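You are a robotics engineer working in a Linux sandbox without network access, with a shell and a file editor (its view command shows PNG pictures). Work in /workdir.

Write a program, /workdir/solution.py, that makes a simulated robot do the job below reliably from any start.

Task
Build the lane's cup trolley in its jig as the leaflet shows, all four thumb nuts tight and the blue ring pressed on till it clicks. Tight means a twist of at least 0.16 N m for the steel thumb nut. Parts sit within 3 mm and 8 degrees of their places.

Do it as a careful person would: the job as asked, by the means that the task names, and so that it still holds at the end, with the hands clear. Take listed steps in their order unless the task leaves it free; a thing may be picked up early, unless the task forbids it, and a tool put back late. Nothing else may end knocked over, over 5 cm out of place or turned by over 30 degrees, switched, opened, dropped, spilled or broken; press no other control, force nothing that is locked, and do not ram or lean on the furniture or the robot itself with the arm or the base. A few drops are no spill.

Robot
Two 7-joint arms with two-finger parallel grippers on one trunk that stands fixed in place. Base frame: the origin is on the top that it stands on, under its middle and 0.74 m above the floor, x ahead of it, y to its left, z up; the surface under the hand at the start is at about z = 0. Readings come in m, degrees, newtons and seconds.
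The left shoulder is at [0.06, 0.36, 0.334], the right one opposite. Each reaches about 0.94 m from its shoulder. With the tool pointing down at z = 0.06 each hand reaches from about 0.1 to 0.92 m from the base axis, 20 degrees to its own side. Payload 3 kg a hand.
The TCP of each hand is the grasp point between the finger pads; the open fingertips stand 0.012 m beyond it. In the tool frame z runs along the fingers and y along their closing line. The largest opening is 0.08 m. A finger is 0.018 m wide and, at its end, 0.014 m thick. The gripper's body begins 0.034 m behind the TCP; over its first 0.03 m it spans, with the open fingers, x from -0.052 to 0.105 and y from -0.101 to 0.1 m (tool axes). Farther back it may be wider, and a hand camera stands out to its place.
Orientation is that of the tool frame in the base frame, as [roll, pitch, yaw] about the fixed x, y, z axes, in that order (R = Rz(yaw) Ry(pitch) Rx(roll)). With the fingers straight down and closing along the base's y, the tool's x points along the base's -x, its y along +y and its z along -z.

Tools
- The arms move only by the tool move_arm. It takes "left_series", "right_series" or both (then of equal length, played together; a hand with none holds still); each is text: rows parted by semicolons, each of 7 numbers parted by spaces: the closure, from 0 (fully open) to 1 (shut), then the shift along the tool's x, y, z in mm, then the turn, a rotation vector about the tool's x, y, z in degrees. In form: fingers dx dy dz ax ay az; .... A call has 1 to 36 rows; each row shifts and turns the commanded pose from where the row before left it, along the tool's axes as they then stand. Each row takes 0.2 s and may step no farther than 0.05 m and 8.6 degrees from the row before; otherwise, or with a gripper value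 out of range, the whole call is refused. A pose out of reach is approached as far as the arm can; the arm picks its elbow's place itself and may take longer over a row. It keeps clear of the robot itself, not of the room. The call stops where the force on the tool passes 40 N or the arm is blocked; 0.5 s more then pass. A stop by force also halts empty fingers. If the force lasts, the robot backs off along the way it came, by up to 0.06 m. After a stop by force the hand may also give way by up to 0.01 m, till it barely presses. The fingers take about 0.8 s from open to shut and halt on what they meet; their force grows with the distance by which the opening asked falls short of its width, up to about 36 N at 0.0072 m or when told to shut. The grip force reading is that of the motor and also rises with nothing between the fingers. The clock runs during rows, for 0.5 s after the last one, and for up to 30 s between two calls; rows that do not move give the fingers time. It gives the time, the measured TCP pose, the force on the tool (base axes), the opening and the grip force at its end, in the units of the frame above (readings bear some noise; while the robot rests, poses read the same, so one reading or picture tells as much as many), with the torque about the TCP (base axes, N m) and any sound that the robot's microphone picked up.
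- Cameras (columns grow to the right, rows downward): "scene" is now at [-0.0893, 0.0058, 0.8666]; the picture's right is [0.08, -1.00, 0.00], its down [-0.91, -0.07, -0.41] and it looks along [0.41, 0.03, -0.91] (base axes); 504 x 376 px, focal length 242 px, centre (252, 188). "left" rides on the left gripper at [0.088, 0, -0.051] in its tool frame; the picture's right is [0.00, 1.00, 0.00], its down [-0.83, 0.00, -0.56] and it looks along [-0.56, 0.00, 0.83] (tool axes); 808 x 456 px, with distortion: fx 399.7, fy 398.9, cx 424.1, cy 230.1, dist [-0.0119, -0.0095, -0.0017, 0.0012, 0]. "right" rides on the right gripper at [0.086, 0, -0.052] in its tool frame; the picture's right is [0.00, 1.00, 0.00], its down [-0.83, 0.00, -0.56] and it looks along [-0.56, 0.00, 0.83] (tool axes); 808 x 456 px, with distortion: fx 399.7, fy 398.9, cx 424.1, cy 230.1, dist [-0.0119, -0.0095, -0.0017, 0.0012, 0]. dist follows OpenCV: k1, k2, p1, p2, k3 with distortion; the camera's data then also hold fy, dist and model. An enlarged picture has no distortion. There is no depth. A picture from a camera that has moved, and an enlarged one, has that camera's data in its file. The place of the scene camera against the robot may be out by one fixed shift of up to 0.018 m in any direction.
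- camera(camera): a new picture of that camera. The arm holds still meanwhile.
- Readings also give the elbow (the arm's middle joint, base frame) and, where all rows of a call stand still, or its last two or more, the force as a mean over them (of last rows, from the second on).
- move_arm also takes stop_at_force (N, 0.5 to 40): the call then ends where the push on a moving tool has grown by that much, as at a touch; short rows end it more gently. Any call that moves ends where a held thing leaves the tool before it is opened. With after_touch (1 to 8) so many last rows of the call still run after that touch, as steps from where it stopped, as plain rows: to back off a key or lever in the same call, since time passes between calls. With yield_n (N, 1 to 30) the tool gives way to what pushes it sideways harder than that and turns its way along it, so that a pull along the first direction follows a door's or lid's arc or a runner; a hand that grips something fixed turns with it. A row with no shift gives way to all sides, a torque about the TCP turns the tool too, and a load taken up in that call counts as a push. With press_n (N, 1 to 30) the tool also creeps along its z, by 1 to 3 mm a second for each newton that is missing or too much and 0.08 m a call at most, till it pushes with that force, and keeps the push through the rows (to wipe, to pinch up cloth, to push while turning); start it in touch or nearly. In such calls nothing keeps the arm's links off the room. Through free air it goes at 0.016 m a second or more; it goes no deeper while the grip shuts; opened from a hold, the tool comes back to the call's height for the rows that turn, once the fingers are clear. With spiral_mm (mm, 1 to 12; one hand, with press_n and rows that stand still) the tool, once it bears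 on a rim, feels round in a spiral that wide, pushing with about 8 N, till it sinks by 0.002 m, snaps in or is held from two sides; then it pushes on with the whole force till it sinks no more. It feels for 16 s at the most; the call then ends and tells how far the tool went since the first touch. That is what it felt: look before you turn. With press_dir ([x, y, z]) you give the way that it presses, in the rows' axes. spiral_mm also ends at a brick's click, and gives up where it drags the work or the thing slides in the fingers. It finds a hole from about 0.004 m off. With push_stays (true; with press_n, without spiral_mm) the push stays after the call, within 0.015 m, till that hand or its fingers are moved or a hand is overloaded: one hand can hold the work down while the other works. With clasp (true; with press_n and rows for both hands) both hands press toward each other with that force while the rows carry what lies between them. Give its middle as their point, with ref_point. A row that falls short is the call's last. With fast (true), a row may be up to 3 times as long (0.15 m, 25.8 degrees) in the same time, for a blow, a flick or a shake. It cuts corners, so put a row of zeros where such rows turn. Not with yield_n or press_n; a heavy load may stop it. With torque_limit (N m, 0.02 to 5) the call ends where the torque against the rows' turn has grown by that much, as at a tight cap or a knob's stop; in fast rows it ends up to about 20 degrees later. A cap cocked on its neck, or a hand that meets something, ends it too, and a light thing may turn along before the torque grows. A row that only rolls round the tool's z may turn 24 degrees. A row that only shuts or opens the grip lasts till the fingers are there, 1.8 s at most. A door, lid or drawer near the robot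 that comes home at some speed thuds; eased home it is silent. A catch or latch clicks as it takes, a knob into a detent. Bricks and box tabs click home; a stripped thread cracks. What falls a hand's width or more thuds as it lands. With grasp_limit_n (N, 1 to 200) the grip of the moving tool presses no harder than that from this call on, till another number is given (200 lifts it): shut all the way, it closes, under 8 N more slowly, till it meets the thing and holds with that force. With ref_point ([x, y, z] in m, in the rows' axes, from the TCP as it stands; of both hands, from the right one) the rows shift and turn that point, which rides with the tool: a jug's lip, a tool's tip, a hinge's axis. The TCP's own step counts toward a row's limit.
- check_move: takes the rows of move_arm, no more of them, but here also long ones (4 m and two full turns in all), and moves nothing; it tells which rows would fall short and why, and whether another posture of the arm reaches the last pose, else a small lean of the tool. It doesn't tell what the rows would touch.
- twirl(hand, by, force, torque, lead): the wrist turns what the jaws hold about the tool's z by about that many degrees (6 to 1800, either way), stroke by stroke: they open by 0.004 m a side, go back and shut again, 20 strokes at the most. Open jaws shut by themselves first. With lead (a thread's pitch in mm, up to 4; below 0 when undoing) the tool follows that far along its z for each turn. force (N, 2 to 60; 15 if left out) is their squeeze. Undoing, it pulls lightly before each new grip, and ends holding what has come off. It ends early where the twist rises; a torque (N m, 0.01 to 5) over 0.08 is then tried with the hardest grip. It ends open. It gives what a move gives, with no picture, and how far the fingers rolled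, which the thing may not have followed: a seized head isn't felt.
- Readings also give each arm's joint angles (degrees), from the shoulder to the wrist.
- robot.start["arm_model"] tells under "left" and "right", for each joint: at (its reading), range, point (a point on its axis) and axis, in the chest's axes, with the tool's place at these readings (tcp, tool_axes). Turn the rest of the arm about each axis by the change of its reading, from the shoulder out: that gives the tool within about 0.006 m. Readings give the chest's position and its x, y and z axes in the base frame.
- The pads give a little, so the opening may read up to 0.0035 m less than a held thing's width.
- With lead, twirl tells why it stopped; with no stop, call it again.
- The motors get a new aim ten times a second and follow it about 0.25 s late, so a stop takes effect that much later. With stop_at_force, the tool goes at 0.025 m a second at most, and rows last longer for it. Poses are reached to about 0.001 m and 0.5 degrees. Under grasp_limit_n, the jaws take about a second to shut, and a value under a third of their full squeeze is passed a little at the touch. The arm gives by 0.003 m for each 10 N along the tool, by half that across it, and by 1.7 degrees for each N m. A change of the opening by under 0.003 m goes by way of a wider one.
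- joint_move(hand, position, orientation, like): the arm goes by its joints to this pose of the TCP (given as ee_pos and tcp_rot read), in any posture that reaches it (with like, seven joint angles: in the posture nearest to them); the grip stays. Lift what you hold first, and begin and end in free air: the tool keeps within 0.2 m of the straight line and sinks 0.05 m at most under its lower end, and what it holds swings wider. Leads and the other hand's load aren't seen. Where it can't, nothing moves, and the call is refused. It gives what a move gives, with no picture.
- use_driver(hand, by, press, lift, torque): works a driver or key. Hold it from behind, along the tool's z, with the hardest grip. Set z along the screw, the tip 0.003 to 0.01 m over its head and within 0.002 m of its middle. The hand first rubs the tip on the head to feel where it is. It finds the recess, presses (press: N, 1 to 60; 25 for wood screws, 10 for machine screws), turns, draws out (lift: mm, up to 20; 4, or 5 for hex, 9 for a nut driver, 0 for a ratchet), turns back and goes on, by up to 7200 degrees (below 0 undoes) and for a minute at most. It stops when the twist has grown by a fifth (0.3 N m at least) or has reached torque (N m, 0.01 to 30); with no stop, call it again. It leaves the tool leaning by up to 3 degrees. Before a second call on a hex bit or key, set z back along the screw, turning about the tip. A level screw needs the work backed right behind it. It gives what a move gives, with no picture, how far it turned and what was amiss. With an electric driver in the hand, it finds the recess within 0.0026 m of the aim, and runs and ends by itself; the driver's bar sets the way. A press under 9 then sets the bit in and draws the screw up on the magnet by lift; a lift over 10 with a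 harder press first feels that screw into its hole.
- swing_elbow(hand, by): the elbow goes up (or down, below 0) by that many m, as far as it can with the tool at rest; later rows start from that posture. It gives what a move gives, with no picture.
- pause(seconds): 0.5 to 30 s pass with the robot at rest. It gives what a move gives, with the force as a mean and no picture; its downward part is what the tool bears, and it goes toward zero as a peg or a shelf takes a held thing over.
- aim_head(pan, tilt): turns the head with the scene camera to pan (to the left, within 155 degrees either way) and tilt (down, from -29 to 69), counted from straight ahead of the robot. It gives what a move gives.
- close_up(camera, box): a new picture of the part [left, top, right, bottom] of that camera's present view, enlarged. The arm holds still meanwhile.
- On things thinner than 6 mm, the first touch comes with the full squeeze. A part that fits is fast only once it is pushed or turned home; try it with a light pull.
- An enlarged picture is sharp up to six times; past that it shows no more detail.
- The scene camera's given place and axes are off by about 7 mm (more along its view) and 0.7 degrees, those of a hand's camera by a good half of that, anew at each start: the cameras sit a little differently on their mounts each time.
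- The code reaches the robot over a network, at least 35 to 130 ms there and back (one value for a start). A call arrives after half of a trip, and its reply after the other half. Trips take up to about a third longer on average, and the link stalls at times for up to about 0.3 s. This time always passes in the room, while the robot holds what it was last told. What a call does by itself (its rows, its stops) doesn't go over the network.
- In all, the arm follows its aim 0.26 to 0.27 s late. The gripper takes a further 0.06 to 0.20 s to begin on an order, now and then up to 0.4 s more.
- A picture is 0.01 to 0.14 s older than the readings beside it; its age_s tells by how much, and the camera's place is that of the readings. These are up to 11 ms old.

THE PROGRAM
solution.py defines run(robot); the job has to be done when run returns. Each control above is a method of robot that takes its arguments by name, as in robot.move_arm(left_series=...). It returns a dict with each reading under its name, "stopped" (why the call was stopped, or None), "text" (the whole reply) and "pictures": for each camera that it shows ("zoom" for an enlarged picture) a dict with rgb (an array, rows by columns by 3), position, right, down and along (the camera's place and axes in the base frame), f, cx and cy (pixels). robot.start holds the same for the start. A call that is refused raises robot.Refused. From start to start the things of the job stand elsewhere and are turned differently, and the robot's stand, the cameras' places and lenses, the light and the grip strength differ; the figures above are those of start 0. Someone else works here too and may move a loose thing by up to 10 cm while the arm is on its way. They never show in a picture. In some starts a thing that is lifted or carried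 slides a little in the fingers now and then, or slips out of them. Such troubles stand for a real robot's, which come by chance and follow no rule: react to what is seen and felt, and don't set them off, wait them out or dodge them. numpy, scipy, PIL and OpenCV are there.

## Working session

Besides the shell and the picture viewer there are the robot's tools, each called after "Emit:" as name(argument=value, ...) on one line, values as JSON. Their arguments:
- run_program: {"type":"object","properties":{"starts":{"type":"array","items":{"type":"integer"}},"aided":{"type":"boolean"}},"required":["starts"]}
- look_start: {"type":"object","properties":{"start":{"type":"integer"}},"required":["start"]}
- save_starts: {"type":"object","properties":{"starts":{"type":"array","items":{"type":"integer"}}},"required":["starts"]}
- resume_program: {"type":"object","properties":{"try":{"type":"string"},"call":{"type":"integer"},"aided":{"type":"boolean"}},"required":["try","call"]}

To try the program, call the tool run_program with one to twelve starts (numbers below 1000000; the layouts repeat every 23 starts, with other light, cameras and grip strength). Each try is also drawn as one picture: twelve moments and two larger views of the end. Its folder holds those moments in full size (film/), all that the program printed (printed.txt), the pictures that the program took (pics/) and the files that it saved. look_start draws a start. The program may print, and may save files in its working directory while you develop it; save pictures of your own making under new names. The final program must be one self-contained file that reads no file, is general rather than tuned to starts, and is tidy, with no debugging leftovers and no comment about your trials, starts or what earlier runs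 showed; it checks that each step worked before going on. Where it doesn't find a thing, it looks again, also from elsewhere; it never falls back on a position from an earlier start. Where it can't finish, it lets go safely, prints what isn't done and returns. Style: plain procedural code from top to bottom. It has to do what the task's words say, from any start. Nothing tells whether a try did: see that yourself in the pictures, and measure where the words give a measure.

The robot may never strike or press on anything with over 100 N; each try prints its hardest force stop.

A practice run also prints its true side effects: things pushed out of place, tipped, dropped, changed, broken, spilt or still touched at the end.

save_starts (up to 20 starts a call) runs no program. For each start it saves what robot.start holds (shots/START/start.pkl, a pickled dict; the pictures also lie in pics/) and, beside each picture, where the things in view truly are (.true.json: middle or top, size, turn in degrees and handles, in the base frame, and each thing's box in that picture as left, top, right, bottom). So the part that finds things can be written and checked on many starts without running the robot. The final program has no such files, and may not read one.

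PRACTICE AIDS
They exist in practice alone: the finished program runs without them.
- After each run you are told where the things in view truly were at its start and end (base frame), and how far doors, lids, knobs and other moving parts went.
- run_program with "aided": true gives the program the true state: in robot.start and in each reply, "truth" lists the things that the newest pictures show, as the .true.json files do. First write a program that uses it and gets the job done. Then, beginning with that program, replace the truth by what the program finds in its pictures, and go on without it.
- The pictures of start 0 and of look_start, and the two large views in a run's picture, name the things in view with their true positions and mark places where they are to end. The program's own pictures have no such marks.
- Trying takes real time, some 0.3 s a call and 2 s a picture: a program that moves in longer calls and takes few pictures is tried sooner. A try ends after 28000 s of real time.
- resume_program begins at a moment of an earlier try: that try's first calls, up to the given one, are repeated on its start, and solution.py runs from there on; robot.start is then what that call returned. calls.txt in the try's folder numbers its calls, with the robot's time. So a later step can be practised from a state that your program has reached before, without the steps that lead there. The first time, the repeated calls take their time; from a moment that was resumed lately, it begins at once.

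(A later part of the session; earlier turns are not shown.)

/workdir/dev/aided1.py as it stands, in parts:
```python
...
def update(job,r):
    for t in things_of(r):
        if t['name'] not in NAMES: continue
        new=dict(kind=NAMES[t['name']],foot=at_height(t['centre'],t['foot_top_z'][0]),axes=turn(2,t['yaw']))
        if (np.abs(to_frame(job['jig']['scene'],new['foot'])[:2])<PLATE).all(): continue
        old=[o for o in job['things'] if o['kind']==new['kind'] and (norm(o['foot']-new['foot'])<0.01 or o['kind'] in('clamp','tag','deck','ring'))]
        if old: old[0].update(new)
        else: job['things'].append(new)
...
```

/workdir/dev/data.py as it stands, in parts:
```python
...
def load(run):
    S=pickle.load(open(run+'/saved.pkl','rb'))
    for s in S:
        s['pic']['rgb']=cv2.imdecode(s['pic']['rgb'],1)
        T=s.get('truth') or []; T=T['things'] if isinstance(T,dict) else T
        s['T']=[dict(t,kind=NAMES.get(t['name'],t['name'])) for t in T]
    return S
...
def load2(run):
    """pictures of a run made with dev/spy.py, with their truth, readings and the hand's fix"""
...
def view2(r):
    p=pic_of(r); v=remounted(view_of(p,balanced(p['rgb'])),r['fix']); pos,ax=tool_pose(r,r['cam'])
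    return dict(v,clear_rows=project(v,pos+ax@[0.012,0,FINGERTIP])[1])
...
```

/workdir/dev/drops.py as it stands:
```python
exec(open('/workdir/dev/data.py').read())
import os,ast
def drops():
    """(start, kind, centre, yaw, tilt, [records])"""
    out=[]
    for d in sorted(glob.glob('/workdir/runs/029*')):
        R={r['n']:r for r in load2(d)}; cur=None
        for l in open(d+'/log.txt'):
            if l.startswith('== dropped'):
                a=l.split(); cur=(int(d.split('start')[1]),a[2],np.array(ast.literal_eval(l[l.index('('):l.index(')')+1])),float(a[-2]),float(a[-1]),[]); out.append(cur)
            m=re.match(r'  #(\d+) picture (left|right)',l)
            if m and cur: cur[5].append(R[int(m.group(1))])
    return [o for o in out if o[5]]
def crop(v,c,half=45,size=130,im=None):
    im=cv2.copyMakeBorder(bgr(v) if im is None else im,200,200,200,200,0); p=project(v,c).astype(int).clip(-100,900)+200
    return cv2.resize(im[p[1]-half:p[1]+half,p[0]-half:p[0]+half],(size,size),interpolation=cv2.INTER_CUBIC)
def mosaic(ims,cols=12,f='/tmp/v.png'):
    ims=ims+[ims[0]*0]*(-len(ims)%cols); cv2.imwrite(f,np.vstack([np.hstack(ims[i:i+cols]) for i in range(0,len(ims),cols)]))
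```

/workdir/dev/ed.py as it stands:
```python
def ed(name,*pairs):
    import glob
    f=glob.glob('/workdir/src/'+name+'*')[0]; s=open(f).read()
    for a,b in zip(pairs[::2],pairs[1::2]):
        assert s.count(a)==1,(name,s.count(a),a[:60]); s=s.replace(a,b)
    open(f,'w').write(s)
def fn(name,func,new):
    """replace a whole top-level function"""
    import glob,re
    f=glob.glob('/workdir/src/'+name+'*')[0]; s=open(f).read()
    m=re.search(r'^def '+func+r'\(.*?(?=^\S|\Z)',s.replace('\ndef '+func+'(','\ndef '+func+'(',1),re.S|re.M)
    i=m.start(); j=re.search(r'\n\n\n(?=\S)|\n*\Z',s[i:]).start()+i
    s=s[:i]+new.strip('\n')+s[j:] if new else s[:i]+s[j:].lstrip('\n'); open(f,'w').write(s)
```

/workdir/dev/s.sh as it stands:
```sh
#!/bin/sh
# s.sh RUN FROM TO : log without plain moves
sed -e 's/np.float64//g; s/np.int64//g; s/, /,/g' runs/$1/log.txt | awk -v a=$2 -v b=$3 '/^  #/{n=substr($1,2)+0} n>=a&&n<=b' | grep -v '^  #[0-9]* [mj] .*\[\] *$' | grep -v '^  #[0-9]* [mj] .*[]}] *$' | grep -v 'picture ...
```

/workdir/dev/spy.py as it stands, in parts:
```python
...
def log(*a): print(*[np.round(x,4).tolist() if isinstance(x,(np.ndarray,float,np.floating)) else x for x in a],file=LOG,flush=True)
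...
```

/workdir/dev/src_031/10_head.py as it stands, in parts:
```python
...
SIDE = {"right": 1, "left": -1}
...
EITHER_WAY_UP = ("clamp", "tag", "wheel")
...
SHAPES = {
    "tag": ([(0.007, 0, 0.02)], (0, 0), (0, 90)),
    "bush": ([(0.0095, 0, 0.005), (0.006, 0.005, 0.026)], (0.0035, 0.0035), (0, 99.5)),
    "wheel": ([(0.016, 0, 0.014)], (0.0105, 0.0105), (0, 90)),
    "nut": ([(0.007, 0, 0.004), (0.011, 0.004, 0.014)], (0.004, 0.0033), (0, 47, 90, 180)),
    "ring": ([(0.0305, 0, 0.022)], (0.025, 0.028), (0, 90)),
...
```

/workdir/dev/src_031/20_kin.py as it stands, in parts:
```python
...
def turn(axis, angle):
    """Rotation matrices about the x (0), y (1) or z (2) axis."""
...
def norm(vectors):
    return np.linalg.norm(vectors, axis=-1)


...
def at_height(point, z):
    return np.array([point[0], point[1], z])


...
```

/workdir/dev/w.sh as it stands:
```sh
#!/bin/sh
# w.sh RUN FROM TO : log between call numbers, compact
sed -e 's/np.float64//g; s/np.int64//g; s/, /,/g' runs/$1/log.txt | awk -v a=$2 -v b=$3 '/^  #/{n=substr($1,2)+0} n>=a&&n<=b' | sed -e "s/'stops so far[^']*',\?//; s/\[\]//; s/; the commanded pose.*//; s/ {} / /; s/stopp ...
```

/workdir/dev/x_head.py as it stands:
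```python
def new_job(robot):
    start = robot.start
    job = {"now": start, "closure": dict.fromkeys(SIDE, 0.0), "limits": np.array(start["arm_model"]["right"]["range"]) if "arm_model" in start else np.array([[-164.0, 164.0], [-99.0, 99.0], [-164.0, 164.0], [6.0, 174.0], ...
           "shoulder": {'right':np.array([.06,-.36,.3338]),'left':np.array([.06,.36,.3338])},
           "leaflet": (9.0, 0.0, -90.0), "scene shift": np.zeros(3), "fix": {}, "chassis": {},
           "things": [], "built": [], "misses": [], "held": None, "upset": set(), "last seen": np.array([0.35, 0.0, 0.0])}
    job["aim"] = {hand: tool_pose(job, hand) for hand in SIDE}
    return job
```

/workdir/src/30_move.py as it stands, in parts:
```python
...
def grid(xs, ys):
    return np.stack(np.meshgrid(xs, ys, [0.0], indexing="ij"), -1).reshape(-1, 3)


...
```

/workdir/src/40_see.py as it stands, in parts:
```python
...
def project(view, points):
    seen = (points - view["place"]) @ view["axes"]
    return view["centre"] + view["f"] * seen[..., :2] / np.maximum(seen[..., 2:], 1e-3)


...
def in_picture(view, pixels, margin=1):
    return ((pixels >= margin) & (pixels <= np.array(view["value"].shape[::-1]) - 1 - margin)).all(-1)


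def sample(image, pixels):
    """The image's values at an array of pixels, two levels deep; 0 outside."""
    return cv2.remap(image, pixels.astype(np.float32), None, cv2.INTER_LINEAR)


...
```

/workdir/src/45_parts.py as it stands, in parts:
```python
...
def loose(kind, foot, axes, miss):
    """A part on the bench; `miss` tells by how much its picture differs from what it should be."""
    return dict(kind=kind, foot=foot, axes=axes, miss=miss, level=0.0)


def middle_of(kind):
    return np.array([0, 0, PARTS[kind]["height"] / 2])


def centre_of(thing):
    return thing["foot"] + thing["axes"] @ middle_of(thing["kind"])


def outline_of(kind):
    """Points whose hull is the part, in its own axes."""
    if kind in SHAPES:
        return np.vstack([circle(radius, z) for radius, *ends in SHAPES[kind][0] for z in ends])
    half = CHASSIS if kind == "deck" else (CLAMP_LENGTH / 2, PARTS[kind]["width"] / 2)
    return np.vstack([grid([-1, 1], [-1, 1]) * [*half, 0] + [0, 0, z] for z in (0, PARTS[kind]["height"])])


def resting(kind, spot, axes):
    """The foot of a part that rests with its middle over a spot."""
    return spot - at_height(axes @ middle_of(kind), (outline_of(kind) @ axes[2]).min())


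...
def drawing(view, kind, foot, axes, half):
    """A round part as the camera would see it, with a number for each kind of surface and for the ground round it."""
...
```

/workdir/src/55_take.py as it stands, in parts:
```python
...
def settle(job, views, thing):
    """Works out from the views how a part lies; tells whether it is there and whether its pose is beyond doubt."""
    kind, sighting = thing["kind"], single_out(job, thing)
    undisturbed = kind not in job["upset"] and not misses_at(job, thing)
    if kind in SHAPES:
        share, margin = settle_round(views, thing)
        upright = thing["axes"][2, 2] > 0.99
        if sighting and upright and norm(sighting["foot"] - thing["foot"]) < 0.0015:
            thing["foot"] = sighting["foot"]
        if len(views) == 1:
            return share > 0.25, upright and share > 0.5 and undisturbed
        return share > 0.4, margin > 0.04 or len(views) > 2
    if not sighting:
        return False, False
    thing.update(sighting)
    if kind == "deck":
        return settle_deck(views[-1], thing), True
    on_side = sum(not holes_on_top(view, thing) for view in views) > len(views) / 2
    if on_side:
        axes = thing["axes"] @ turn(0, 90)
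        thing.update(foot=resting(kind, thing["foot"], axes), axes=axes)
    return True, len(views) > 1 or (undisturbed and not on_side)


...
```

View /tmp/v.png

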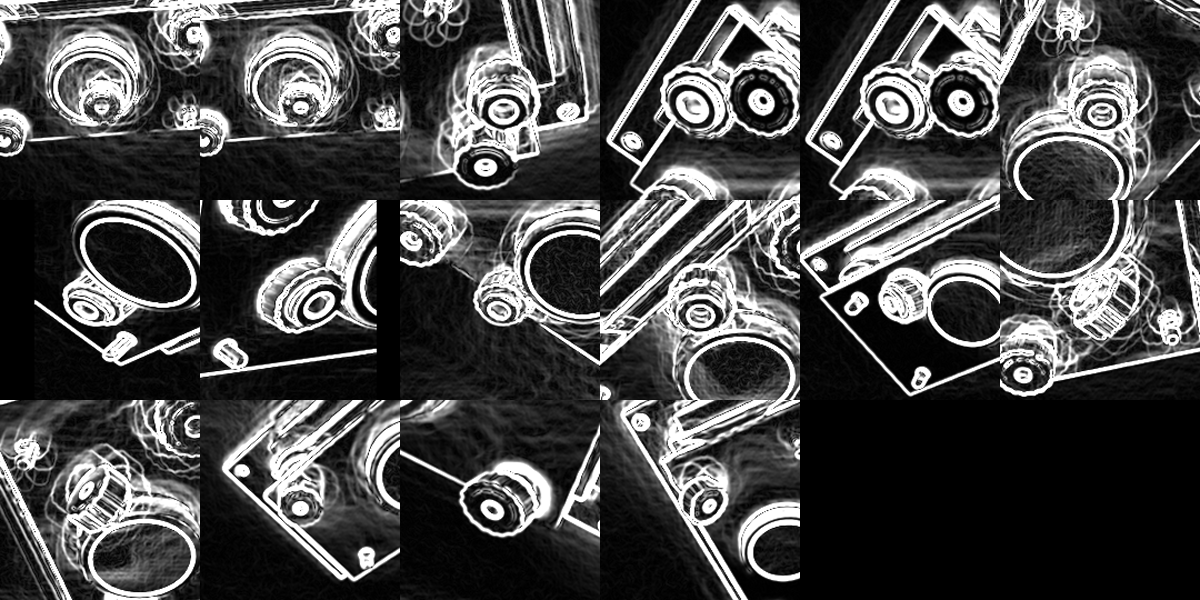

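```bash
cd /workdir; cat > /tmp/edge.py <<'E'
def edge_field(image, floor):
    down, right = np.gradient(image)
    return np.array([right ** 2 - down ** 2, 2 * right * down]) / (right ** 2 + down ** 2 + floor ** 2)
FLOOR=float(os.environ.get('FLOOR',.015))
def match_drawing(view, layers, kind, spots, axes):
    spot = spots[:spots.shape[1]].mean((0, 1))
    foot = resting(kind, spot, axes)
    centres = project(view, spots + foot + axes @ middle_of(kind) - spot)
    middle = centres.mean((0, 1)).round()
    scale = view["f"] / ((spot - view["place"]) @ view["axes"][:, 2])
    half = round(scale * (norm(outline_of(kind) - middle_of(kind)).max() + 0.004))
    play = int(np.abs(centres - middle).max()) + 2
    windows = [cv2.getRectSubPix(layer.astype(np.float32), (2 * (half + play) + 1,) * 2, tuple(middle.tolist())) for layer in layers]
    labels = drawing(view, kind, foot, axes, half)
    shades=np.float32([0,0,1,1,2,3])[labels]
    T=edge_field(cv2.GaussianBlur(shades,(0,0),.8),.2).astype(np.float32)
    w=np.hypot(*T).sum()
    sc=sum(cv2.matchTemplate(a,b,cv2.TM_CCORR) for a,b in zip(windows,T))/w**POW/ (600**(1-POW))
    return sample(sc.astype(np.float32), centres - middle + play)
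POW=float(os.environ.get('POW',1))
def settle_round(views, thing):
    kind = thing["kind"]
    layers = [edge_field(np.log(view['rgb'].mean(2)+.05),FLOOR) for view in views]
    steps = np.arange(-0.012, 0.0121, 0.0004)
    flat = at_height(centre_of(thing), thing["level"]) + grid(steps, steps).reshape(len(steps), len(steps), 3)
    rises = (0, -0.004, -0.008, 0.002,0.005, 0.01, 0.015) if len(views) > 1 else (0,)
    spots = np.vstack([flat + [0, 0, rise] for rise in rises if thing["level"] + rise > -0.001])
    matches = []
    for tilt in SHAPES[kind][2]:
        for heading in range(0, 360, 15) if tilt % 180 else [0]:
            axes = turn(2, heading) @ turn(0, tilt)
            share = np.mean([match_drawing(view, seen, kind, spots, axes) for view, seen in zip(views, layers)], 0)
            share -= 0.02 * (spots[..., 2] != thing["level"]) + 0.03 * (tilt == 47)
            best = spots.reshape(-1, 3)[share.argmax()]
            near = (share > share.max() - 0.015) & (norm(spots - best) < 0.002)
            matches.append((share.max(), tilt, spots[near].mean(0), axes))
    share, tilt, spot, axes = max(matches, key=lambda match: match[0])
    thing.update(foot=resting(kind, spot, axes), axes=axes, level=spot[2])
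    return share, share - max(match[0] for match in matches if match[1] != tilt)
E
cat > /tmp/g.py <<'E'
exec(open('dev/jobs.py').read()); exec(open('/tmp/edge.py').read())
S=pickle.load(open('/tmp/S.pkl','rb')); G={}
for x in S: G.setdefault((x['s'],tuple(x['c'].round(3))),[]).append(x)
for k,X in G.items():
    V=[view2(x['r']) for x in X]; c=X[0]['c']; out=[]
    for vs in [V[:1],V[1:2],V[:2],V[:3]][:1 if len(V)==1 else 4]:
        t=loose('nut',at_height(c,.047)+[.004,-.004,0],np.eye(3),0); t['level']=.047
        sh,m=settle_round(vs,t); out.append(f"t{np.degrees(np.arccos(t['axes'][2,2])):3.0f} e{norm(centre_of(t)-c)*1000:4.1f} {sh:.2f}/{m:.2f}")
    print(k[0],f"{c[2]*1000:.0f} t{X[0]['tilt']:3}",' | '.join(out))
E
python3 /tmp/g.py; POW=.7 python3 /tmp/g.py
```

```text
26 64 t  0 t  0 e11.7 0.49/0.03 | t  0 e12.0 0.63/0.14 | t  0 e 0.6 0.54/0.10 | t  0 e 0.4 0.51/0.09
27 54 t180 t180 e 1.1 0.59/0.06 | t  0 e 3.7 0.54/0.01 | t180 e 1.0 0.51/0.06 | t180 e 1.0 0.51/0.06
27 54 t180 t180 e 0.3 0.56/0.22 | t180 e 0.3 0.55/0.21 | t180 e 0.3 0.55/0.21 | t180 e 0.3 0.54/0.21
29 54 t180 t180 e 0.9 0.56/0.02 | t180 e 0.6 0.43/0.00 | t180 e 0.8 0.49/0.04 | t180 e 0.6 0.52/0.11
29 54 t180 t180 e 1.0 0.66/0.11
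29 54 t180 t180 e 1.2 0.56/0.04 | t180 e 1.2 0.52/0.11 | t180 e 1.4 0.53/0.09 | t180 e 1.4 0.51/0.11
31 59 t149 t  0 e 5.1 0.43/0.02 | t 90 e 1.1 0.55/0.01 | t  0 e 5.2 0.45/0.04 | t  0 e 5.2 0.45/0.04
31 58 t 90 t 90 e 0.6 0.54/0.18 | t 90 e 0.3 0.52/0.18 | t 90 e 0.4 0.52/0.20 | t 90 e 0.4 0.52/0.21
33 60 t  0 t  0 e 7.6 0.50/0.11 | t  0 e 7.1 0.50/0.12 | t  0 e 1.4 0.47/0.17 | t  0 e 1.3 0.54/0.19
36 61 t 36 t 47 e 5.1 0.57/0.13 | t 47 e 4.5 0.61/0.15 | t 47 e 1.8 0.52/0.11 | t 47 e 1.8 0.52/0.11
26 64 t  0 t180 e11.6 0.46/0.00 | t  0 e12.0 0.58/0.11 | t  0 e 0.6 0.50/0.07 | t  0 e 0.4 0.48/0.06
27 54 t180 t180 e 1.1 0.68/0.11 | t180 e 1.9 0.53/0.02 | t180 e 1.0 0.56/0.10 | t180 e 1.0 0.56/0.10
27 54 t180 t180 e 0.3 0.68/0.29 | t180 e 0.3 0.67/0.28 | t180 e 0.3 0.67/0.29 | t180 e 0.3 0.66/0.28
29 54 t180 t180 e 0.9 0.64/0.07 | t180 e 0.6 0.44/0.03 | t180 e 0.9 0.54/0.08 | t180 e 0.6 0.57/0.15
29 54 t180 t180 e 1.0 0.79/0.20
29 54 t180 t180 e 1.2 0.65/0.09 | t180 e 1.2 0.57/0.16 | t180 e 1.4 0.60/0.14 | t180 e 1.4 0.57/0.15
31 59 t149 t  0 e 5.2 0.46/0.03 | t 47 e 2.1 0.53/0.02 | t  0 e 5.2 0.46/0.04 | t  0 e 5.2 0.46/0.04
31 58 t 90 t 90 e 0.5 0.50/0.17 | t 90 e 0.3 0.58/0.21 | t 90 e 0.4 0.53/0.21 | t 90 e 0.4 0.52/0.22
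33 60 t  0 t  0 e 7.6 0.53/0.10 | t  0 e 7.1 0.47/0.12 | t  0 e 1.4 0.47/0.15 | t  0 e 1.3 0.54/0.16
36 61 t 36 t 47 e 5.2 0.63/0.16 | t 47 e 4.5 0.56/0.13 | t 47 e 1.8 0.53/0.12 | t 47 e 1.8 0.53/0.12
```

```bash
cd /workdir; cat > /tmp/h.py <<'E'
exec(open('dev/jobs.py').read())
SHAPES['bush']=SHAPES['bush'][:2]+((0,99.5,180),)
SHAPES['nut']=SHAPES['nut'][:2]+((0,47,90,145,180),) if sys.argv[1]!='old' else SHAPES['nut']
if sys.argv[1]!='old': exec(open('/tmp/edge.py').read())
import collections
st=collections.defaultdict(list)
for s,kind,c,yaw,tilt,recs in drops():
    if kind not in SHAPES or c[2]>.02 or c[2]<0: continue
    V=[view2(r) for r in recs]; V=[v for v in V if in_picture(v,project(v,c),30)]
    if not V: continue
    tt=min(tilt,180-tilt) if kind in EITHER_WAY_UP else tilt
    out=[]
    for vs in [V[:1],V[:2]]:
        t=loose(kind,at_height(c,0)+[.004,-.004,0],np.eye(3),0)
        sh,m=settle_round(vs,t); g=np.degrees(np.arccos(t['axes'][2,2])); e=norm(centre_of(t)-c)*1000
        st[kind,len(vs)].append((abs(g-tt)<15,e,sh,m)); out.append((abs(g-tt)<15 and e<2.5,f"t{g:3.0f} e{e:4.1f} {sh:.2f}/{m:.2f}"))
    t=loose(kind,at_height(c,0)+[.04,.0,0],np.eye(3),0); st[kind,0].append((1,0,*settle_round(V[:1],t)))
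    if not out[-1][0]: print(s,kind,tilt,len(V),[o[1] for o in out])
for k in sorted(st):
    a=np.array(st[k],float); print(k,len(a),'ok',a[:,0].sum(),'err',np.percentile(a[:,1],[50,90]).round(1),'share',np.percentile(a[:,2],[0,10,50,100]).round(2),'margin',np.percentile(a[:,3],[0,10,50]).round(2))
E
(python3 /tmp/h.py old > /tmp/o1 & POW=.85 python3 /tmp/h.py new > /tmp/o2; wait); cat /tmp/o1; echo; cat /tmp/o2
```

```text
0 wheel 0.0 1 ['t  0 e 6.0 0.75/0.37', 't  0 e 6.0 0.75/0.37']
17 nut 90.0 3 ['t 90 e 3.5 0.48/0.06', 't 90 e 3.1 0.45/0.11']
20 nut 180.0 1 ['t  0 e 2.1 0.70/-0.03', 't  0 e 2.1 0.70/-0.03']
22 ring 7.0 1 ['t  0 e 4.2 0.63/0.28', 't  0 e 4.2 0.63/0.28']
6 wheel 180.0 1 ['t  0 e 5.5 0.78/0.42', 't  0 e 5.5 0.78/0.42']
('bush', 0) 25 ok 25.0 err [0. 0.] share [0.   0.01 0.02 0.2 ] margin [-0.08 -0.04 -0.  ]
('bush', 1) 27 ok 27.0 err [1.2 1.7] share [0.73 0.8  0.84 0.9 ] margin [0.11 0.14 0.18]
('bush', 2) 23 ok 23.0 err [1.2 1.6] share [0.74 0.79 0.83 0.88] margin [0.22 0.29 0.34]
('nut', 0) 25 ok 25.0 err [0. 0.] share [0.1  0.15 0.25 0.46] margin [-0.1  -0.05  0.02]
('nut', 1) 27 ok 22.0 err [1.3 2.8] share [0.45 0.59 0.77 0.88] margin [-0.07 -0.03  0.07]
('nut', 2) 23 ok 23.0 err [0.8 1.3] share [0.43 0.48 0.76 0.85] margin [0.03 0.1  0.14]
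('ring', 0) 11 ok 11.0 err [0. 0.] share [0.08 0.08 0.36 0.52] margin [-0.1  -0.09  0.32]
('ring', 1) 13 ok 13.0 err [1.6 4.2] share [0.62 0.63 0.68 0.73] margin [0.28 0.29 0.44]
('ring', 2) 9 ok 9.0 err [1.  2.1] share [0.57 0.59 0.62 0.69] margin [0.37 0.38 0.42]
('tag', 0) 10 ok 10.0 err [0. 0.] share [0. 0. 0. 0.] margin [-0. -0. -0.]
('tag', 1) 11 ok 11.0 err [1.2 1.6] share [0.75 0.76 0.8  0.87] margin [-0.03 -0.    0.13]
('tag', 2) 9 ok 9.0 err [0.8 1. ] share [0.69 0.74 0.79 0.84] margin [0.04 0.08 0.24]
('wheel', 0) 22 ok 22.0 err [0. 0.] share [0.07 0.09 0.22 0.53] margin [-0.1  -0.05  0.11]
('wheel', 1) 24 ok 24.0 err [1.6 5.6] share [0.66 0.69 0.78 0.85] margin [0.33 0.36 0.42]
('wheel', 2) 20 ok 20.0 err [0.8 1.5] share [0.66 0.69 0.73 0.79] margin [0.39 0.4  0.45]

0 wheel 0.0 1 ['t  0 e 6.0 0.66/0.22', 't  0 e 6.0 0.66/0.22']
16 ring 0.0 3 ['t  0 e 2.7 0.79/0.46', 't  0 e 2.7 0.75/0.48']
17 nut 90.0 3 ['t 90 e 9.3 0.39/0.09', 't 90 e 8.3 0.36/0.15']
18 nut 0.0 3 ['t  0 e 5.3 0.58/0.03', 't  0 e 3.1 0.50/0.08']
20 ring 6.0 3 ['t  0 e 4.1 0.76/0.38', 't  0 e 4.1 0.68/0.37']
22 ring 7.0 1 ['t  0 e 4.4 0.69/0.31', 't  0 e 4.4 0.69/0.31']
6 wheel 180.0 1 ['t  0 e 5.4 0.64/0.16', 't  0 e 5.4 0.64/0.16']
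6 ring 5.0 3 ['t  0 e 3.4 0.80/0.44', 't  0 e 3.3 0.76/0.42']
('bush', 0) 25 ok 25.0 err [0. 0.] share [0.09 0.1  0.18 0.33] margin [0.01 0.03 0.08]
('bush', 1) 27 ok 26.0 err [1.6 2.7] share [0.39 0.39 0.51 0.65] margin [0.02 0.09 0.2 ]
('bush', 2) 23 ok 23.0 err [1.2 1.8] share [0.3  0.35 0.45 0.59] margin [0.01 0.07 0.23]
('nut', 0) 25 ok 25.0 err [0. 0.] share [0.07 0.13 0.19 0.43] margin [0.   0.01 0.03]
('nut', 1) 27 ok 27.0 err [0.9 1.8] share [0.39 0.44 0.57 0.66] margin [0.   0.03 0.08]
('nut', 2) 23 ok 23.0 err [0.8 1.9] share [0.36 0.4  0.55 0.64] margin [0.03 0.05 0.1 ]
('ring', 0) 11 ok 11.0 err [0. 0.] share [0.18 0.23 0.29 0.47] margin [0.07 0.13 0.21]
('ring', 1) 13 ok 13.0 err [2.7 4.4] share [0.68 0.69 0.79 0.85] margin [0.28 0.29 0.43]
('ring', 2) 9 ok 9.0 err [1.1 3.5] share [0.68 0.68 0.73 0.82] margin [0.36 0.37 0.42]
('tag', 0) 10 ok 10.0 err [0. 0.] share [0.06 0.08 0.21 0.44] margin [0.02 0.03 0.05]
('tag', 1) 11 ok 11.0 err [2.7 7.5] share [0.3  0.35 0.4  0.45] margin [0.01 0.02 0.1 ]
('tag', 2) 9 ok 9.0 err [1.  1.6] share [0.32 0.34 0.38 0.46] margin [0.05 0.06 0.19]
('wheel', 0) 22 ok 22.0 err [0. 0.] share [0.09 0.12 0.21 0.48] margin [0.03 0.04 0.06]
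('wheel', 1) 24 ok 24.0 err [1.4 5.4] share [0.53 0.56 0.62 0.72] margin [0.13 0.14 0.18]
('wheel', 2) 20 ok 20.0 err [1.  1.6] share [0.52 0.56 0.59 0.65] margin [0.19 0.22 0.26]
```

```bash
cd /workdir; cat > /tmp/edge2.py <<'E'
_old=match_drawing
exec(open('/tmp/edge.py').read())
_new=match_drawing
WT=float(os.environ.get('WT',.5))
def match_drawing(view, layers, kind, spots, axes):
    L=[view["grey"], 3 * view["value"]] if kind == "nut" else [view["colours"][kind].astype(np.float32)]
    return (1-WT)*_old(view,L,kind,spots,axes)+WT*_new(view,layers,kind,spots,axes)
E
sed -i "s#/tmp/edge.py#/tmp/edge2.py#" /tmp/h.py /tmp/g.py; sed -i "2i SHAPES['nut']=SHAPES['nut'][:2]+((0,47,90,145,180),)" /tmp/g.py
(POW=.85 WT=.7 python3 /tmp/g.py > /tmp/o1 & POW=.85 WT=.7 python3 /tmp/h.py new > /tmp/o2; wait); cat /tmp/o1; echo; cat /tmp/o2
```

```text
26 64 t  0 t  0 e11.2 0.44/0.05 | t  0 e12.0 0.47/0.09 | t  0 e 0.9 0.43/0.08 | t  0 e 0.9 0.43/0.09
27 54 t180 t180 e 1.1 0.54/0.06 | t180 e 2.0 0.44/0.04 | t180 e 1.1 0.45/0.08 | t180 e 1.1 0.45/0.08
27 54 t180 t180 e 0.3 0.52/0.15 | t180 e 0.3 0.51/0.15 | t180 e 0.3 0.52/0.16 | t180 e 0.3 0.51/0.15
29 54 t180 t180 e 0.8 0.46/0.04 | t180 e 4.2 0.35/0.00 | t180 e 0.8 0.39/0.03 | t180 e 0.6 0.45/0.13
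29 54 t180 t180 e 1.0 0.70/0.09
29 54 t180 t180 e 1.2 0.47/0.04 | t180 e 1.2 0.48/0.10 | t180 e 1.3 0.47/0.11 | t180 e 1.5 0.44/0.11
31 59 t149 t145 e 0.7 0.46/0.09 | t145 e 0.4 0.61/0.12 | t145 e 0.4 0.52/0.12 | t145 e 0.4 0.52/0.12
31 58 t 90 t 90 e 0.6 0.46/0.14 | t 90 e 0.4 0.45/0.17 | t 90 e 0.4 0.45/0.17 | t 90 e 0.4 0.46/0.16
33 60 t  0 t  0 e 7.6 0.44/0.10 | t  0 e 7.0 0.41/0.08 | t  0 e 1.3 0.39/0.12 | t  0 e 1.3 0.46/0.12
36 61 t 36 t 47 e 5.4 0.49/0.00 | t 47 e 4.5 0.45/0.07 | t 47 e 1.9 0.42/0.02 | t 47 e 1.9 0.42/0.02

0 wheel 0.0 1 ['t  0 e 6.0 0.69/0.29', 't  0 e 6.0 0.69/0.29']
22 ring 7.0 1 ['t  0 e 4.3 0.64/0.33', 't  0 e 4.3 0.64/0.33']
6 wheel 180.0 1 ['t  0 e 5.4 0.68/0.25', 't  0 e 5.4 0.68/0.25']
('bush', 0) 25 ok 25.0 err [0. 0.] share [0.06 0.07 0.13 0.23] margin [0.01 0.02 0.05]
('bush', 1) 27 ok 27.0 err [1.4 2.1] share [0.43 0.5  0.61 0.69] margin [0.1  0.15 0.23]
('bush', 2) 23 ok 23.0 err [1.2 1.7] share [0.44 0.47 0.57 0.66] margin [0.18 0.22 0.3 ]
('nut', 0) 25 ok 25.0 err [0. 0.] share [0.08 0.13 0.17 0.38] margin [0.   0.   0.02]
('nut', 1) 27 ok 27.0 err [0.8 1.6] share [0.36 0.52 0.61 0.71] margin [0.05 0.05 0.09]
('nut', 2) 23 ok 23.0 err [0.8 1.3] share [0.34 0.48 0.58 0.69] margin [0.06 0.08 0.12]
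('ring', 0) 11 ok 11.0 err [0. 0.] share [0.21 0.21 0.24 0.35] margin [0.01 0.1  0.18]
('ring', 1) 13 ok 13.0 err [0.9 4.3] share [0.63 0.64 0.74 0.78] margin [0.3  0.33 0.46]
('ring', 2) 9 ok 9.0 err [0.7 1.5] share [0.63 0.64 0.7  0.76] margin [0.39 0.41 0.45]
('tag', 0) 10 ok 10.0 err [0. 0.] share [0.04 0.06 0.15 0.31] margin [0.01 0.02 0.04]
('tag', 1) 11 ok 10.0 err [1.3 2.2] share [0.41 0.46 0.52 0.55] margin [0.01 0.04 0.15]
('tag', 2) 9 ok 9.0 err [1.  1.3] share [0.43 0.46 0.49 0.55] margin [0.07 0.1  0.22]
('wheel', 0) 22 ok 22.0 err [0. 0.] share [0.1  0.1  0.16 0.34] margin [0.01 0.01 0.06]
('wheel', 1) 24 ok 24.0 err [1.4 5.4] share [0.58 0.62 0.66 0.74] margin [0.2  0.24 0.27]
('wheel', 2) 20 ok 20.0 err [0.9 1.4] share [0.57 0.6  0.63 0.68] margin [0.28 0.31 0.35]
```

```bash
cd /workdir; cat dev/ed.py; cat > /tmp/p.py <<'E'
exec(open('dev/ed.py').read())
ed('10','(0.0035, 0.0035), (0, 99.5)),','(0.0035, 0.0035), (0, 99.5, 180)),','(0, 47, 90, 180)','(0, 47, 90, 145, 180)')
fn('45','match_drawing','''def edge_field(image, floor):
    """The direction of an image's edges as a doubled angle, fading where the slope is under a floor."""
    down, right = np.gradient(image)
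    return np.float32([right ** 2 - down ** 2, 2 * right * down] / (right ** 2 + down ** 2 + floor ** 2))


def match_drawing(view, layers, kind, spots, axes):
    """How well a part's drawing fits with the part at each of a grid of spots.

    The first two layers are the picture's edges; the drawing's surfaces are to explain the contrast in the others.
    """
    spot = spots[:spots.shape[1]].mean((0, 1))
    foot = resting(kind, spot, axes)
    centres = project(view, spots + foot + axes @ middle_of(kind) - spot)
    middle = centres.mean((0, 1)).round()
    scale = view["f"] / ((spot - view["place"]) @ view["axes"][:, 2])
    half = round(scale * (norm(outline_of(kind) - middle_of(kind)).max() + 0.004))
    play = int(np.abs(centres - middle).max()) + 2
    windows = [cv2.getRectSubPix(layer, (2 * (half + play) + 1,) * 2, tuple(middle.tolist())) for layer in layers]
    labels = drawing(view, kind, foot, axes, half)

    def total(window, mask):
        return cv2.matchTemplate(window, mask.astype(np.float32), cv2.TM_CCORR)

    drawn = edge_field(cv2.GaussianBlur(np.float32([0, 0, 1, 1, 2, 3])[labels], (0, 0), 0.8), 0.2)
    edges = (total(windows[0], drawn[0]) + total(windows[1], drawn[1])) / (2.6 * np.hypot(*drawn).sum() ** 0.85)
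    masks = [labels == label for label in np.unique(labels)[1:]]
    sums = np.array([[total(window, mask) for window in windows[2:]] for mask in masks])
    even = (sums.sum(0) ** 2).sum(0) / np.count_nonzero(labels)
    explained = sum((part ** 2).sum(0) / mask.sum() for part, mask in zip(sums, masks)) - even
    contrast = total(sum(window ** 2 for window in windows[2:]), labels > 0) - even
    return sample(np.float32(0.65 * edges + 0.35 * explained / (contrast + 0.003 * labels.size)), centres - middle + play)
''')
fn('45','settle_round','''def settle_round(views, thing):
    """Gives a round part the resting pose that fits the views best; tells how well, and its lead over other tilts."""
    kind = thing["kind"]
    layers = [[*edge_field(np.log(view["rgb"].mean(2) + 0.05), 0.015),
               *([view["grey"], 3 * view["value"]] if kind == "nut" else [np.float32(view["colours"][kind])])]
              for view in views]
    steps = np.arange(-0.012, 0.0121, 0.0004)
    flat = at_height(centre_of(thing), thing["level"]) + grid(steps, steps).reshape(len(steps), len(steps), 3)
    rises = (0, -0.004, -0.008, 0.002, 0.005, 0.01, 0.015) if len(views) > 1 else (0,)
    spots = np.vstack([flat + [0, 0, rise] for rise in rises if thing["level"] + rise > -0.001])
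    matches = []
    for tilt in SHAPES[kind][2]:
        for heading in range(0, 360, 15) if tilt % 180 else [0]:
            axes = turn(2, heading) @ turn(0, tilt)
            fit = np.mean([match_drawing(view, seen, kind, spots, axes) for view, seen in zip(views, layers)], 0)
            fit -= 0.03 * (spots[..., 2] != thing["level"]) + 0.03 * (tilt % 90 > 10)
            best = spots.reshape(-1, 3)[fit.argmax()]
            near = (fit > fit.max() - 0.015) & (norm(spots - best) < 0.002)
            matches.append((fit.max(), tilt, spots[near].mean(0), axes))
    fit, tilt, spot, axes = max(matches, key=lambda match: match[0])
    thing.update(foot=resting(kind, spot, axes), axes=axes, level=spot[2])
    log('   settled', kind, len(views), tilt, spot, fit, max(match[0] for match in matches if match[1] != tilt))  # dev
    return fit, fit - max(match[0] for match in matches if match[1] != tilt)
''')
E
python3 /tmp/p.py; cat > /tmp/i.py <<'E'
exec(open('dev/jobs.py').read())
import collections
st=collections.defaultdict(list); t0=time.time(); n=0
for d in sorted(glob.glob('runs/030*'))[int(sys.argv[1])::2]:
    R=load2(d)
    for r in R:
        if not r['tag'].startswith('hover') or r['cam'] not in SIDE: continue
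        kind=r['tag'].split()[1]; p=np.array(r['now'][r['cam']+'_ee_pos'])
        T=[t for t in r['T'] if t['kind']==kind and norm((t['centre']-p)[:2])<.015 and t['tilt']<1]
        if kind not in SHAPES or not T: continue
        c=np.array(T[0]['centre']); v=view2(r)
        t=loose(kind,at_height(c,0)+[.002,-.003,0],np.eye(3),0); sh,m=settle_round([v],t); n+=1
        st[kind].append((t['axes'][2,2]>.99,norm(centre_of(t)-c)*1000,sh,m))
        if t['axes'][2,2]<.99: print(d,r['n'],kind,sh,m)
for k in sorted(st):
    a=np.array(st[k],float); print(k,len(a),'ok',a[:,0].sum(),'err',np.percentile(a[:,1],[50,90,100]).round(1),'share',np.percentile(a[:,2],[0,10,50,100]).round(2),'margin',np.percentile(a[:,3],[0,10,50]).round(2))
print((time.time()-t0)/n)
E
(python3 /tmp/i.py 0 > /tmp/o1 & python3 /tmp/i.py 1 > /tmp/o2; wait); cat /tmp/o1 /tmp/o2
```

```text
def ed(name,*pairs):
    import glob
    f=glob.glob('/workdir/src/'+name+'*')[0]; s=open(f).read()
    for a,b in zip(pairs[::2],pairs[1::2]):
        assert s.count(a)==1,(name,s.count(a),a[:60]); s=s.replace(a,b)
    open(f,'w').write(s)
def fn(name,func,new):
    """replace a whole top-level function"""
    import glob,re
    f=glob.glob('/workdir/src/'+name+'*')[0]; s=open(f).read()
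    m=re.search(r'^def '+func+r'\(.*?(?=^\S|\Z)',s.replace('\ndef '+func+'(','\ndef '+func+'(',1),re.S|re.M)
    i=m.start(); j=re.search(r'\n\n\n(?=\S)|\n*\Z',s[i:]).start()+i
    s=s[:i]+new.strip('\n')+s[j:] if new else s[:i]+s[j:].lstrip('\n'); open(f,'w').write(s)
runs/030_start21 62 tag 0.5294635 0.04188302
runs/030_start25 59 tag 0.50549895 0.010401607
bush 30 ok 30.0 err [0.7 1.4 2.2] share [0.59 0.6  0.64 0.74] margin [0.12 0.14 0.19]
nut 38 ok 38.0 err [0.8 1.7 2.3] share [0.52 0.61 0.71 0.8 ] margin [0.05 0.07 0.1 ]
ring 9 ok 9.0 err [0.9 1.4 1.6] share [0.6  0.62 0.7  0.76] margin [0.23 0.23 0.38]
tag 6 ok 4.0 err [1.5 3.2 3.3] share [0.51 0.52 0.54 0.58] margin [0.01 0.02 0.04]
wheel 31 ok 31.0 err [0.8 1.6 2.3] share [0.5  0.55 0.64 0.7 ] margin [0.16 0.2  0.27]
0.7319375402049014
runs/030_start14 58 tag 0.5317569 0.016055346
runs/030_start22 63 tag 0.5026934 0.029726088
runs/030_start6 61 tag 0.49659544 0.020804882
bush 26 ok 26.0 err [0.7 1.6 1.9] share [0.58 0.62 0.65 0.73] margin [0.14 0.16 0.18]
nut 37 ok 37.0 err [1.  1.7 1.9] share [0.56 0.59 0.64 0.78] margin [0.01 0.05 0.11]
ring 5 ok 5.0 err [1.1 1.5 1.8] share [0.68 0.69 0.7  0.72] margin [0.29 0.29 0.32]
tag 6 ok 3.0 err [2.2 3.9 4.1] share [0.5  0.5  0.54 0.58] margin [0.02 0.02 0.03]
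wheel 33 ok 33.0 err [1.  1.5 2.2] share [0.56 0.58 0.65 0.73] margin [0.2  0.22 0.27]
0.7886833743514302
```

```bash
cd /workdir; sh dev/s.sh 031_start32 50 130 | head -50; sh dev/s.sh 031_start36 95 125
```

```text
!! miss clamp right
== hover clamp [0.3184,0.386,0.0] right 24 36.0
  #55 picture right []
seen [('bush',[0.3275,0.2555,0.0],0.4),('clamp',[0.3738,0.3869,0.0],0.7)]
!! miss clamp None
== hover clamp [0.3738,0.3869,0.0] left 16 0.0
  #63 picture left [('clamp',[0.374,0.387,0.008],-91.0,0)]
seen [('clamp',[0.3733,0.3885,0.0],0.7)]
   holes [0.146,0.096,0.286,0.224]
   grip 2.9996 0.0 [0.3733,0.3885,0.02] 0.032
   held [0.3495,-0.014,20.4023] 0.2
== over clamp left 1 0.0
!! forced clamp
!! dropped
things [('deck',[0.26,-0.074,0.004],0.0),('nut',[0.185,0.001,0.0],0.0),('nut',[0.151,-0.054,0.0],0.0),('nut',[0.409,0.018,0.0],0.0),('nut',[0.495,0.039,0.0],0.0),('bush',[0.602,0.254,0.0],0.3),('bush'
== hover clamp [0.3864,0.1009,0.016] left 16 0.0
  #89 picture left [('clamp',[0.383,0.1,0.024],-136.0,0)]
seen [('nut',[0.406,0.016,0.0],0.0),('nut',[0.4927,0.0366,0.0],0.0),('bush',[0.3278,0.2576,0.0],0.4),('wheel',[0.5219,0.08,0.0],0.7),('clamp',[0.3817,0.0999,0.016],0.9)]
   holes [0.156,0.123,0.204,0.197]
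  #92 picture left []
seen [('nut',[0.4075,0.0159,0.0],0.0),('bush',[0.466,0.2531,0.0],0.5),('clamp',[0.3821,0.1,0.016],0.5)]
   holes [0.124,0.154,0.198,0.204]
   holes [0.132,0.132,0.196,0.210]
== hover clamp [0.3821,0.1,0.016] left 0 0.0
  #96 picture left [('clamp',[0.383,0.1,0.024],-136.0,0)]
seen [('nut',[0.4078,0.0162,0.0],0.0),('clamp',[0.3814,0.0983,0.016],0.3)]
   holes [0.128,0.172,0.198,0.204]
   holes [0.135,0.136,0.198,0.215]
   holes [0.163,0.135,0.224,0.226]
   grip 3.0 0.0 [0.3814,0.0983,0.036] 0.032
!! grip failed stopped in row 8 (left hand): the force on the tool passed its limit at 40 N (the readings are from after the stop); the commanded pose is now the measured one
!! miss clamp left
== hover clamp [0.3814,0.0983,0.016] left 0 100.0
  #105 picture left [('clamp',[0.383,0.1,0.024],-136.0,0)]
seen [('nut',[0.4077,0.0163,0.0],0.0),('clamp',[0.3813,0.0983,0.016],0.3)]
   holes [0.161,0.134,0.222,0.225]
  #108 picture left []
seen [('nut',[0.4068,0.0163,0.0],0.0),('nut',[0.4936,0.0371,0.0],0.0),('clamp',[0.3831,0.1,0.016],0.6)]
   holes [0.139,0.168,0.226,0.218]
   holes [0.131,0.131,0.216,0.221]
== hover clamp [0.3831,0.1,0.016] left 0 100.0
  #112 picture left [('clamp',[0.383,0.1,0.024],-136.0,0)]
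seen [('nut',[0.4063,0.0158,0.0],0.0),('nut',[0.4932,0.0365,0.0],0.0),('bush',[0.3281,0.2576,0.0],0.4),('wheel',[0.5224,0.0798,0.0],0.6),('clamp',[0.3821,0.0999,0.016],0.9)]
   holes [0.131,0.167,0.224,0.219]
   holes [0.129,0.129,0.215,0.218]
   holes [0.151,0.122,0.202,0.194]
   grip 2.9999 100.0 [0.3821,0.0999,0.036] 0.032
!! grip failed stopped in row 8 (left hand): the force on the tool changed by as much as was asked; the commanded pose now lies on the row's line,as far along as the tool got
!! miss clamp left
== hover clamp [0.3821,0.0999,0.016] left 0 200.0
things [('deck',[0.486,0.052,0.004],0.0),('nut',[0.334,-0.203,0.0],0.0),('nut',[0.185,0.235,0.0],0.0),('bush',[0.675,0.295,0.0],0.3),('bush',[0.507,0.212,0.0],0.3),('bush',[0.352,-0.051,0.0],0.3),('nu
== hover tag [0.3884,0.108,0.016] left 168 78.4892
  #99 picture left [('clamp',[0.373,0.12,0.024],-135.0,0),('tag',[0.384,0.109,0.026],134.0,0)]
seen [('bush',[0.3501,-0.0483,0.0],0.4),('bush',[0.5025,0.2112,0.0],0.6),('tag',[0.3858,0.1068,0.016],1.6)]
   settled tag 1 0 [0.3821,0.1103,0.016] 0.833 0.587
  #102 picture left []
seen [('deck',[0.4834,0.0519,0.004],0.0),('tag',[0.3837,0.109,0.016],0.4)]
   settled tag 2 0 [0.3827,0.1099,0.016] 0.721 0.546
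== hover tag [0.3837,0.109,0.016] left 32 122.4
  #106 picture left [('clamp',[0.373,0.12,0.024],-135.0,0),('tag',[0.384,0.109,0.026],134.0,0)]
seen [('deck',[0.4725,0.0489,0.004],0.0),('tag',[0.3837,0.1091,0.016],0.2)]
   settled tag 3 0 [0.3832,0.1093,0.016] 0.710 0.596
   grip 3.0 122.4 [0.3837,0.1091,0.044] 0.03
!! grip failed None
!! miss tag left
== hover tag [0.3837,0.1091,0.016] left 16 122.4
  #116 picture left [('clamp',[0.374,0.12,0.024],-135.0,0),('tag',[0.383,0.109,0.026],134.0,0)]
seen [('deck',[0.4819,0.0528,0.004],0.0),('tag',[0.3827,0.1087,0.016],0.4)]
   settled tag 1 0 [0.3821,0.1083,0.016] 0.778 0.746
  #119 picture left []
seen [('tag',[0.3833,0.1088,0.016],0.3),('bush',[0.4899,0.2724,0.0],0.7)]
   settled tag 2 0 [0.3829,0.1087,0.016] 0.752 0.541
== hover tag [0.3833,0.1088,0.016] left 80 122.4
  #123 picture left [('clamp',[0.374,0.12,0.024],-135.0,0),('tag',[0.383,0.109,0.026],134.0,0)]
seen [('tag',[0.3834,0.1087,0.016],0.2)]
   settled tag 3 0 [0.383,0.1087,0.016] 0.769 0.606
   grip 3.0 122.4 [0.3834,0.1087,0.044] 0.03
```

```bash
cd /workdir; cat > /tmp/p.py <<'E'
exec(open('dev/ed.py').read())
ed('45','''    fit, tilt, spot, axes = max(matches, key=lambda match: match[0])
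''','''    fit, tilt, spot, axes = max(matches, key=lambda match: match[0] + 0.07 * (len(views) == 1 and match[1] == 0))
''')
ed('55','return share > 0.25, upright and share > 0.5 and undisturbed','return fit > 0.22, upright and fit > 0.42 and undisturbed',
 'return share > 0.4, margin > 0.04 or len(views) > 2','return fit > 0.3, lead > 0.04 or len(views) > 2',
 'share, margin = settle_round(views, thing)','fit, lead = settle_round(views, thing)')
E
python3 /tmp/p.py; cat > /tmp/e.py <<'E'
exec(open('dev/jobs.py').read())
ims=[]
for s,ns in ((32,(89,92,96)),(36,(99,102,106))):
    R={r['n']:r for r in load2(f'runs/031_start{s}')}
    for n in ns:
        r=R[n]; t=[t for t in r['T'] if t['kind']==('clamp' if s==32 else 'tag')][0]; ims.append(crop(view2(r),np.array(t['centre']),110,380))
mosaic(ims,3)
E
python3 /tmp/e.py; sh dev/w.sh 031_start32 97 101; sh dev/w.sh 031_start36 107 112
```

```text
  #97 m 138.3 l [0.3825,0.0999,0.1249] [-180.0,0.3,44.5] F [-1.0,-0.3,0.6] T 0.0 w 0.032 0.1 
  #98 m 139.7 l [0.3821,0.0983,0.0763] [-180.0,0.3,44.5] F [0.2,-0.7,-0.4] T 0.0 w 0.032 0.0 
  #99 m 141.9 l [0.3811,0.0975,0.0422] [-179.9,0.3,44.4] F [-0.6,0.0,0.3] T 0.01 w 0.032 0.0 {'stop_at_force': 8} ['stop 8 (left) F passed its limit at 40 N 
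!! grip failed stop 8 (left) F passed its limit at 40 N 
  #100 m 142.7 l [0.3812,0.0976,0.0422] [-180.0,0.3,44.5] F [-0.4,-0.6,1.3] T -0.02 w 0.032 0.0 
  #101 m 144.3 l [0.3818,0.0982,0.1246] [-180.0,0.2,44.4] F [0.3,-0.1,-0.3] T -0.01 w 0.032 0.1 
!! miss clamp left
  #107 m 149.9 l [0.384,0.1088,0.125] [-179.9,0.2,-120.1] F [0.3,-0.4,0.1] T -0.01 w 0.0303 0.1 
  #108 m 151.2 l [0.3844,0.1092,0.0839] [-179.9,0.2,-120.1] F [-0.8,0.2,0.0] T -0.01 w 0.0303 0.1 
  #109 m 153.4 l [0.3832,0.1086,0.0443] [-179.9,0.2,-120.1] F [0.3,1.0,1.2] T 0.04 w 0.0303 0.1 {'stop_at_force': 8} 
  #110 m 154.4 l [0.3825,0.1095,0.0444] [-179.9,0.1,-120.1] F [-0.3,-0.8,0.1] T 0.02 w 0.0191 0.1 ['stop 1 (left) F passed its limit at 40 N 
!! grip failed None
  #111 m 155.5 l [0.3826,0.1095,0.0444] [-179.9,0.1,-120.1] F [0.6,0.2,0.8] T 0.0 w 0.03 0.0 
  #112 m 157.1 l [0.3829,0.1099,0.1244] [-179.9,0.1,-120.1] F [0.0,-0.6,0.3] T 0.01 w 0.03 0.1 
!! miss tag left
```

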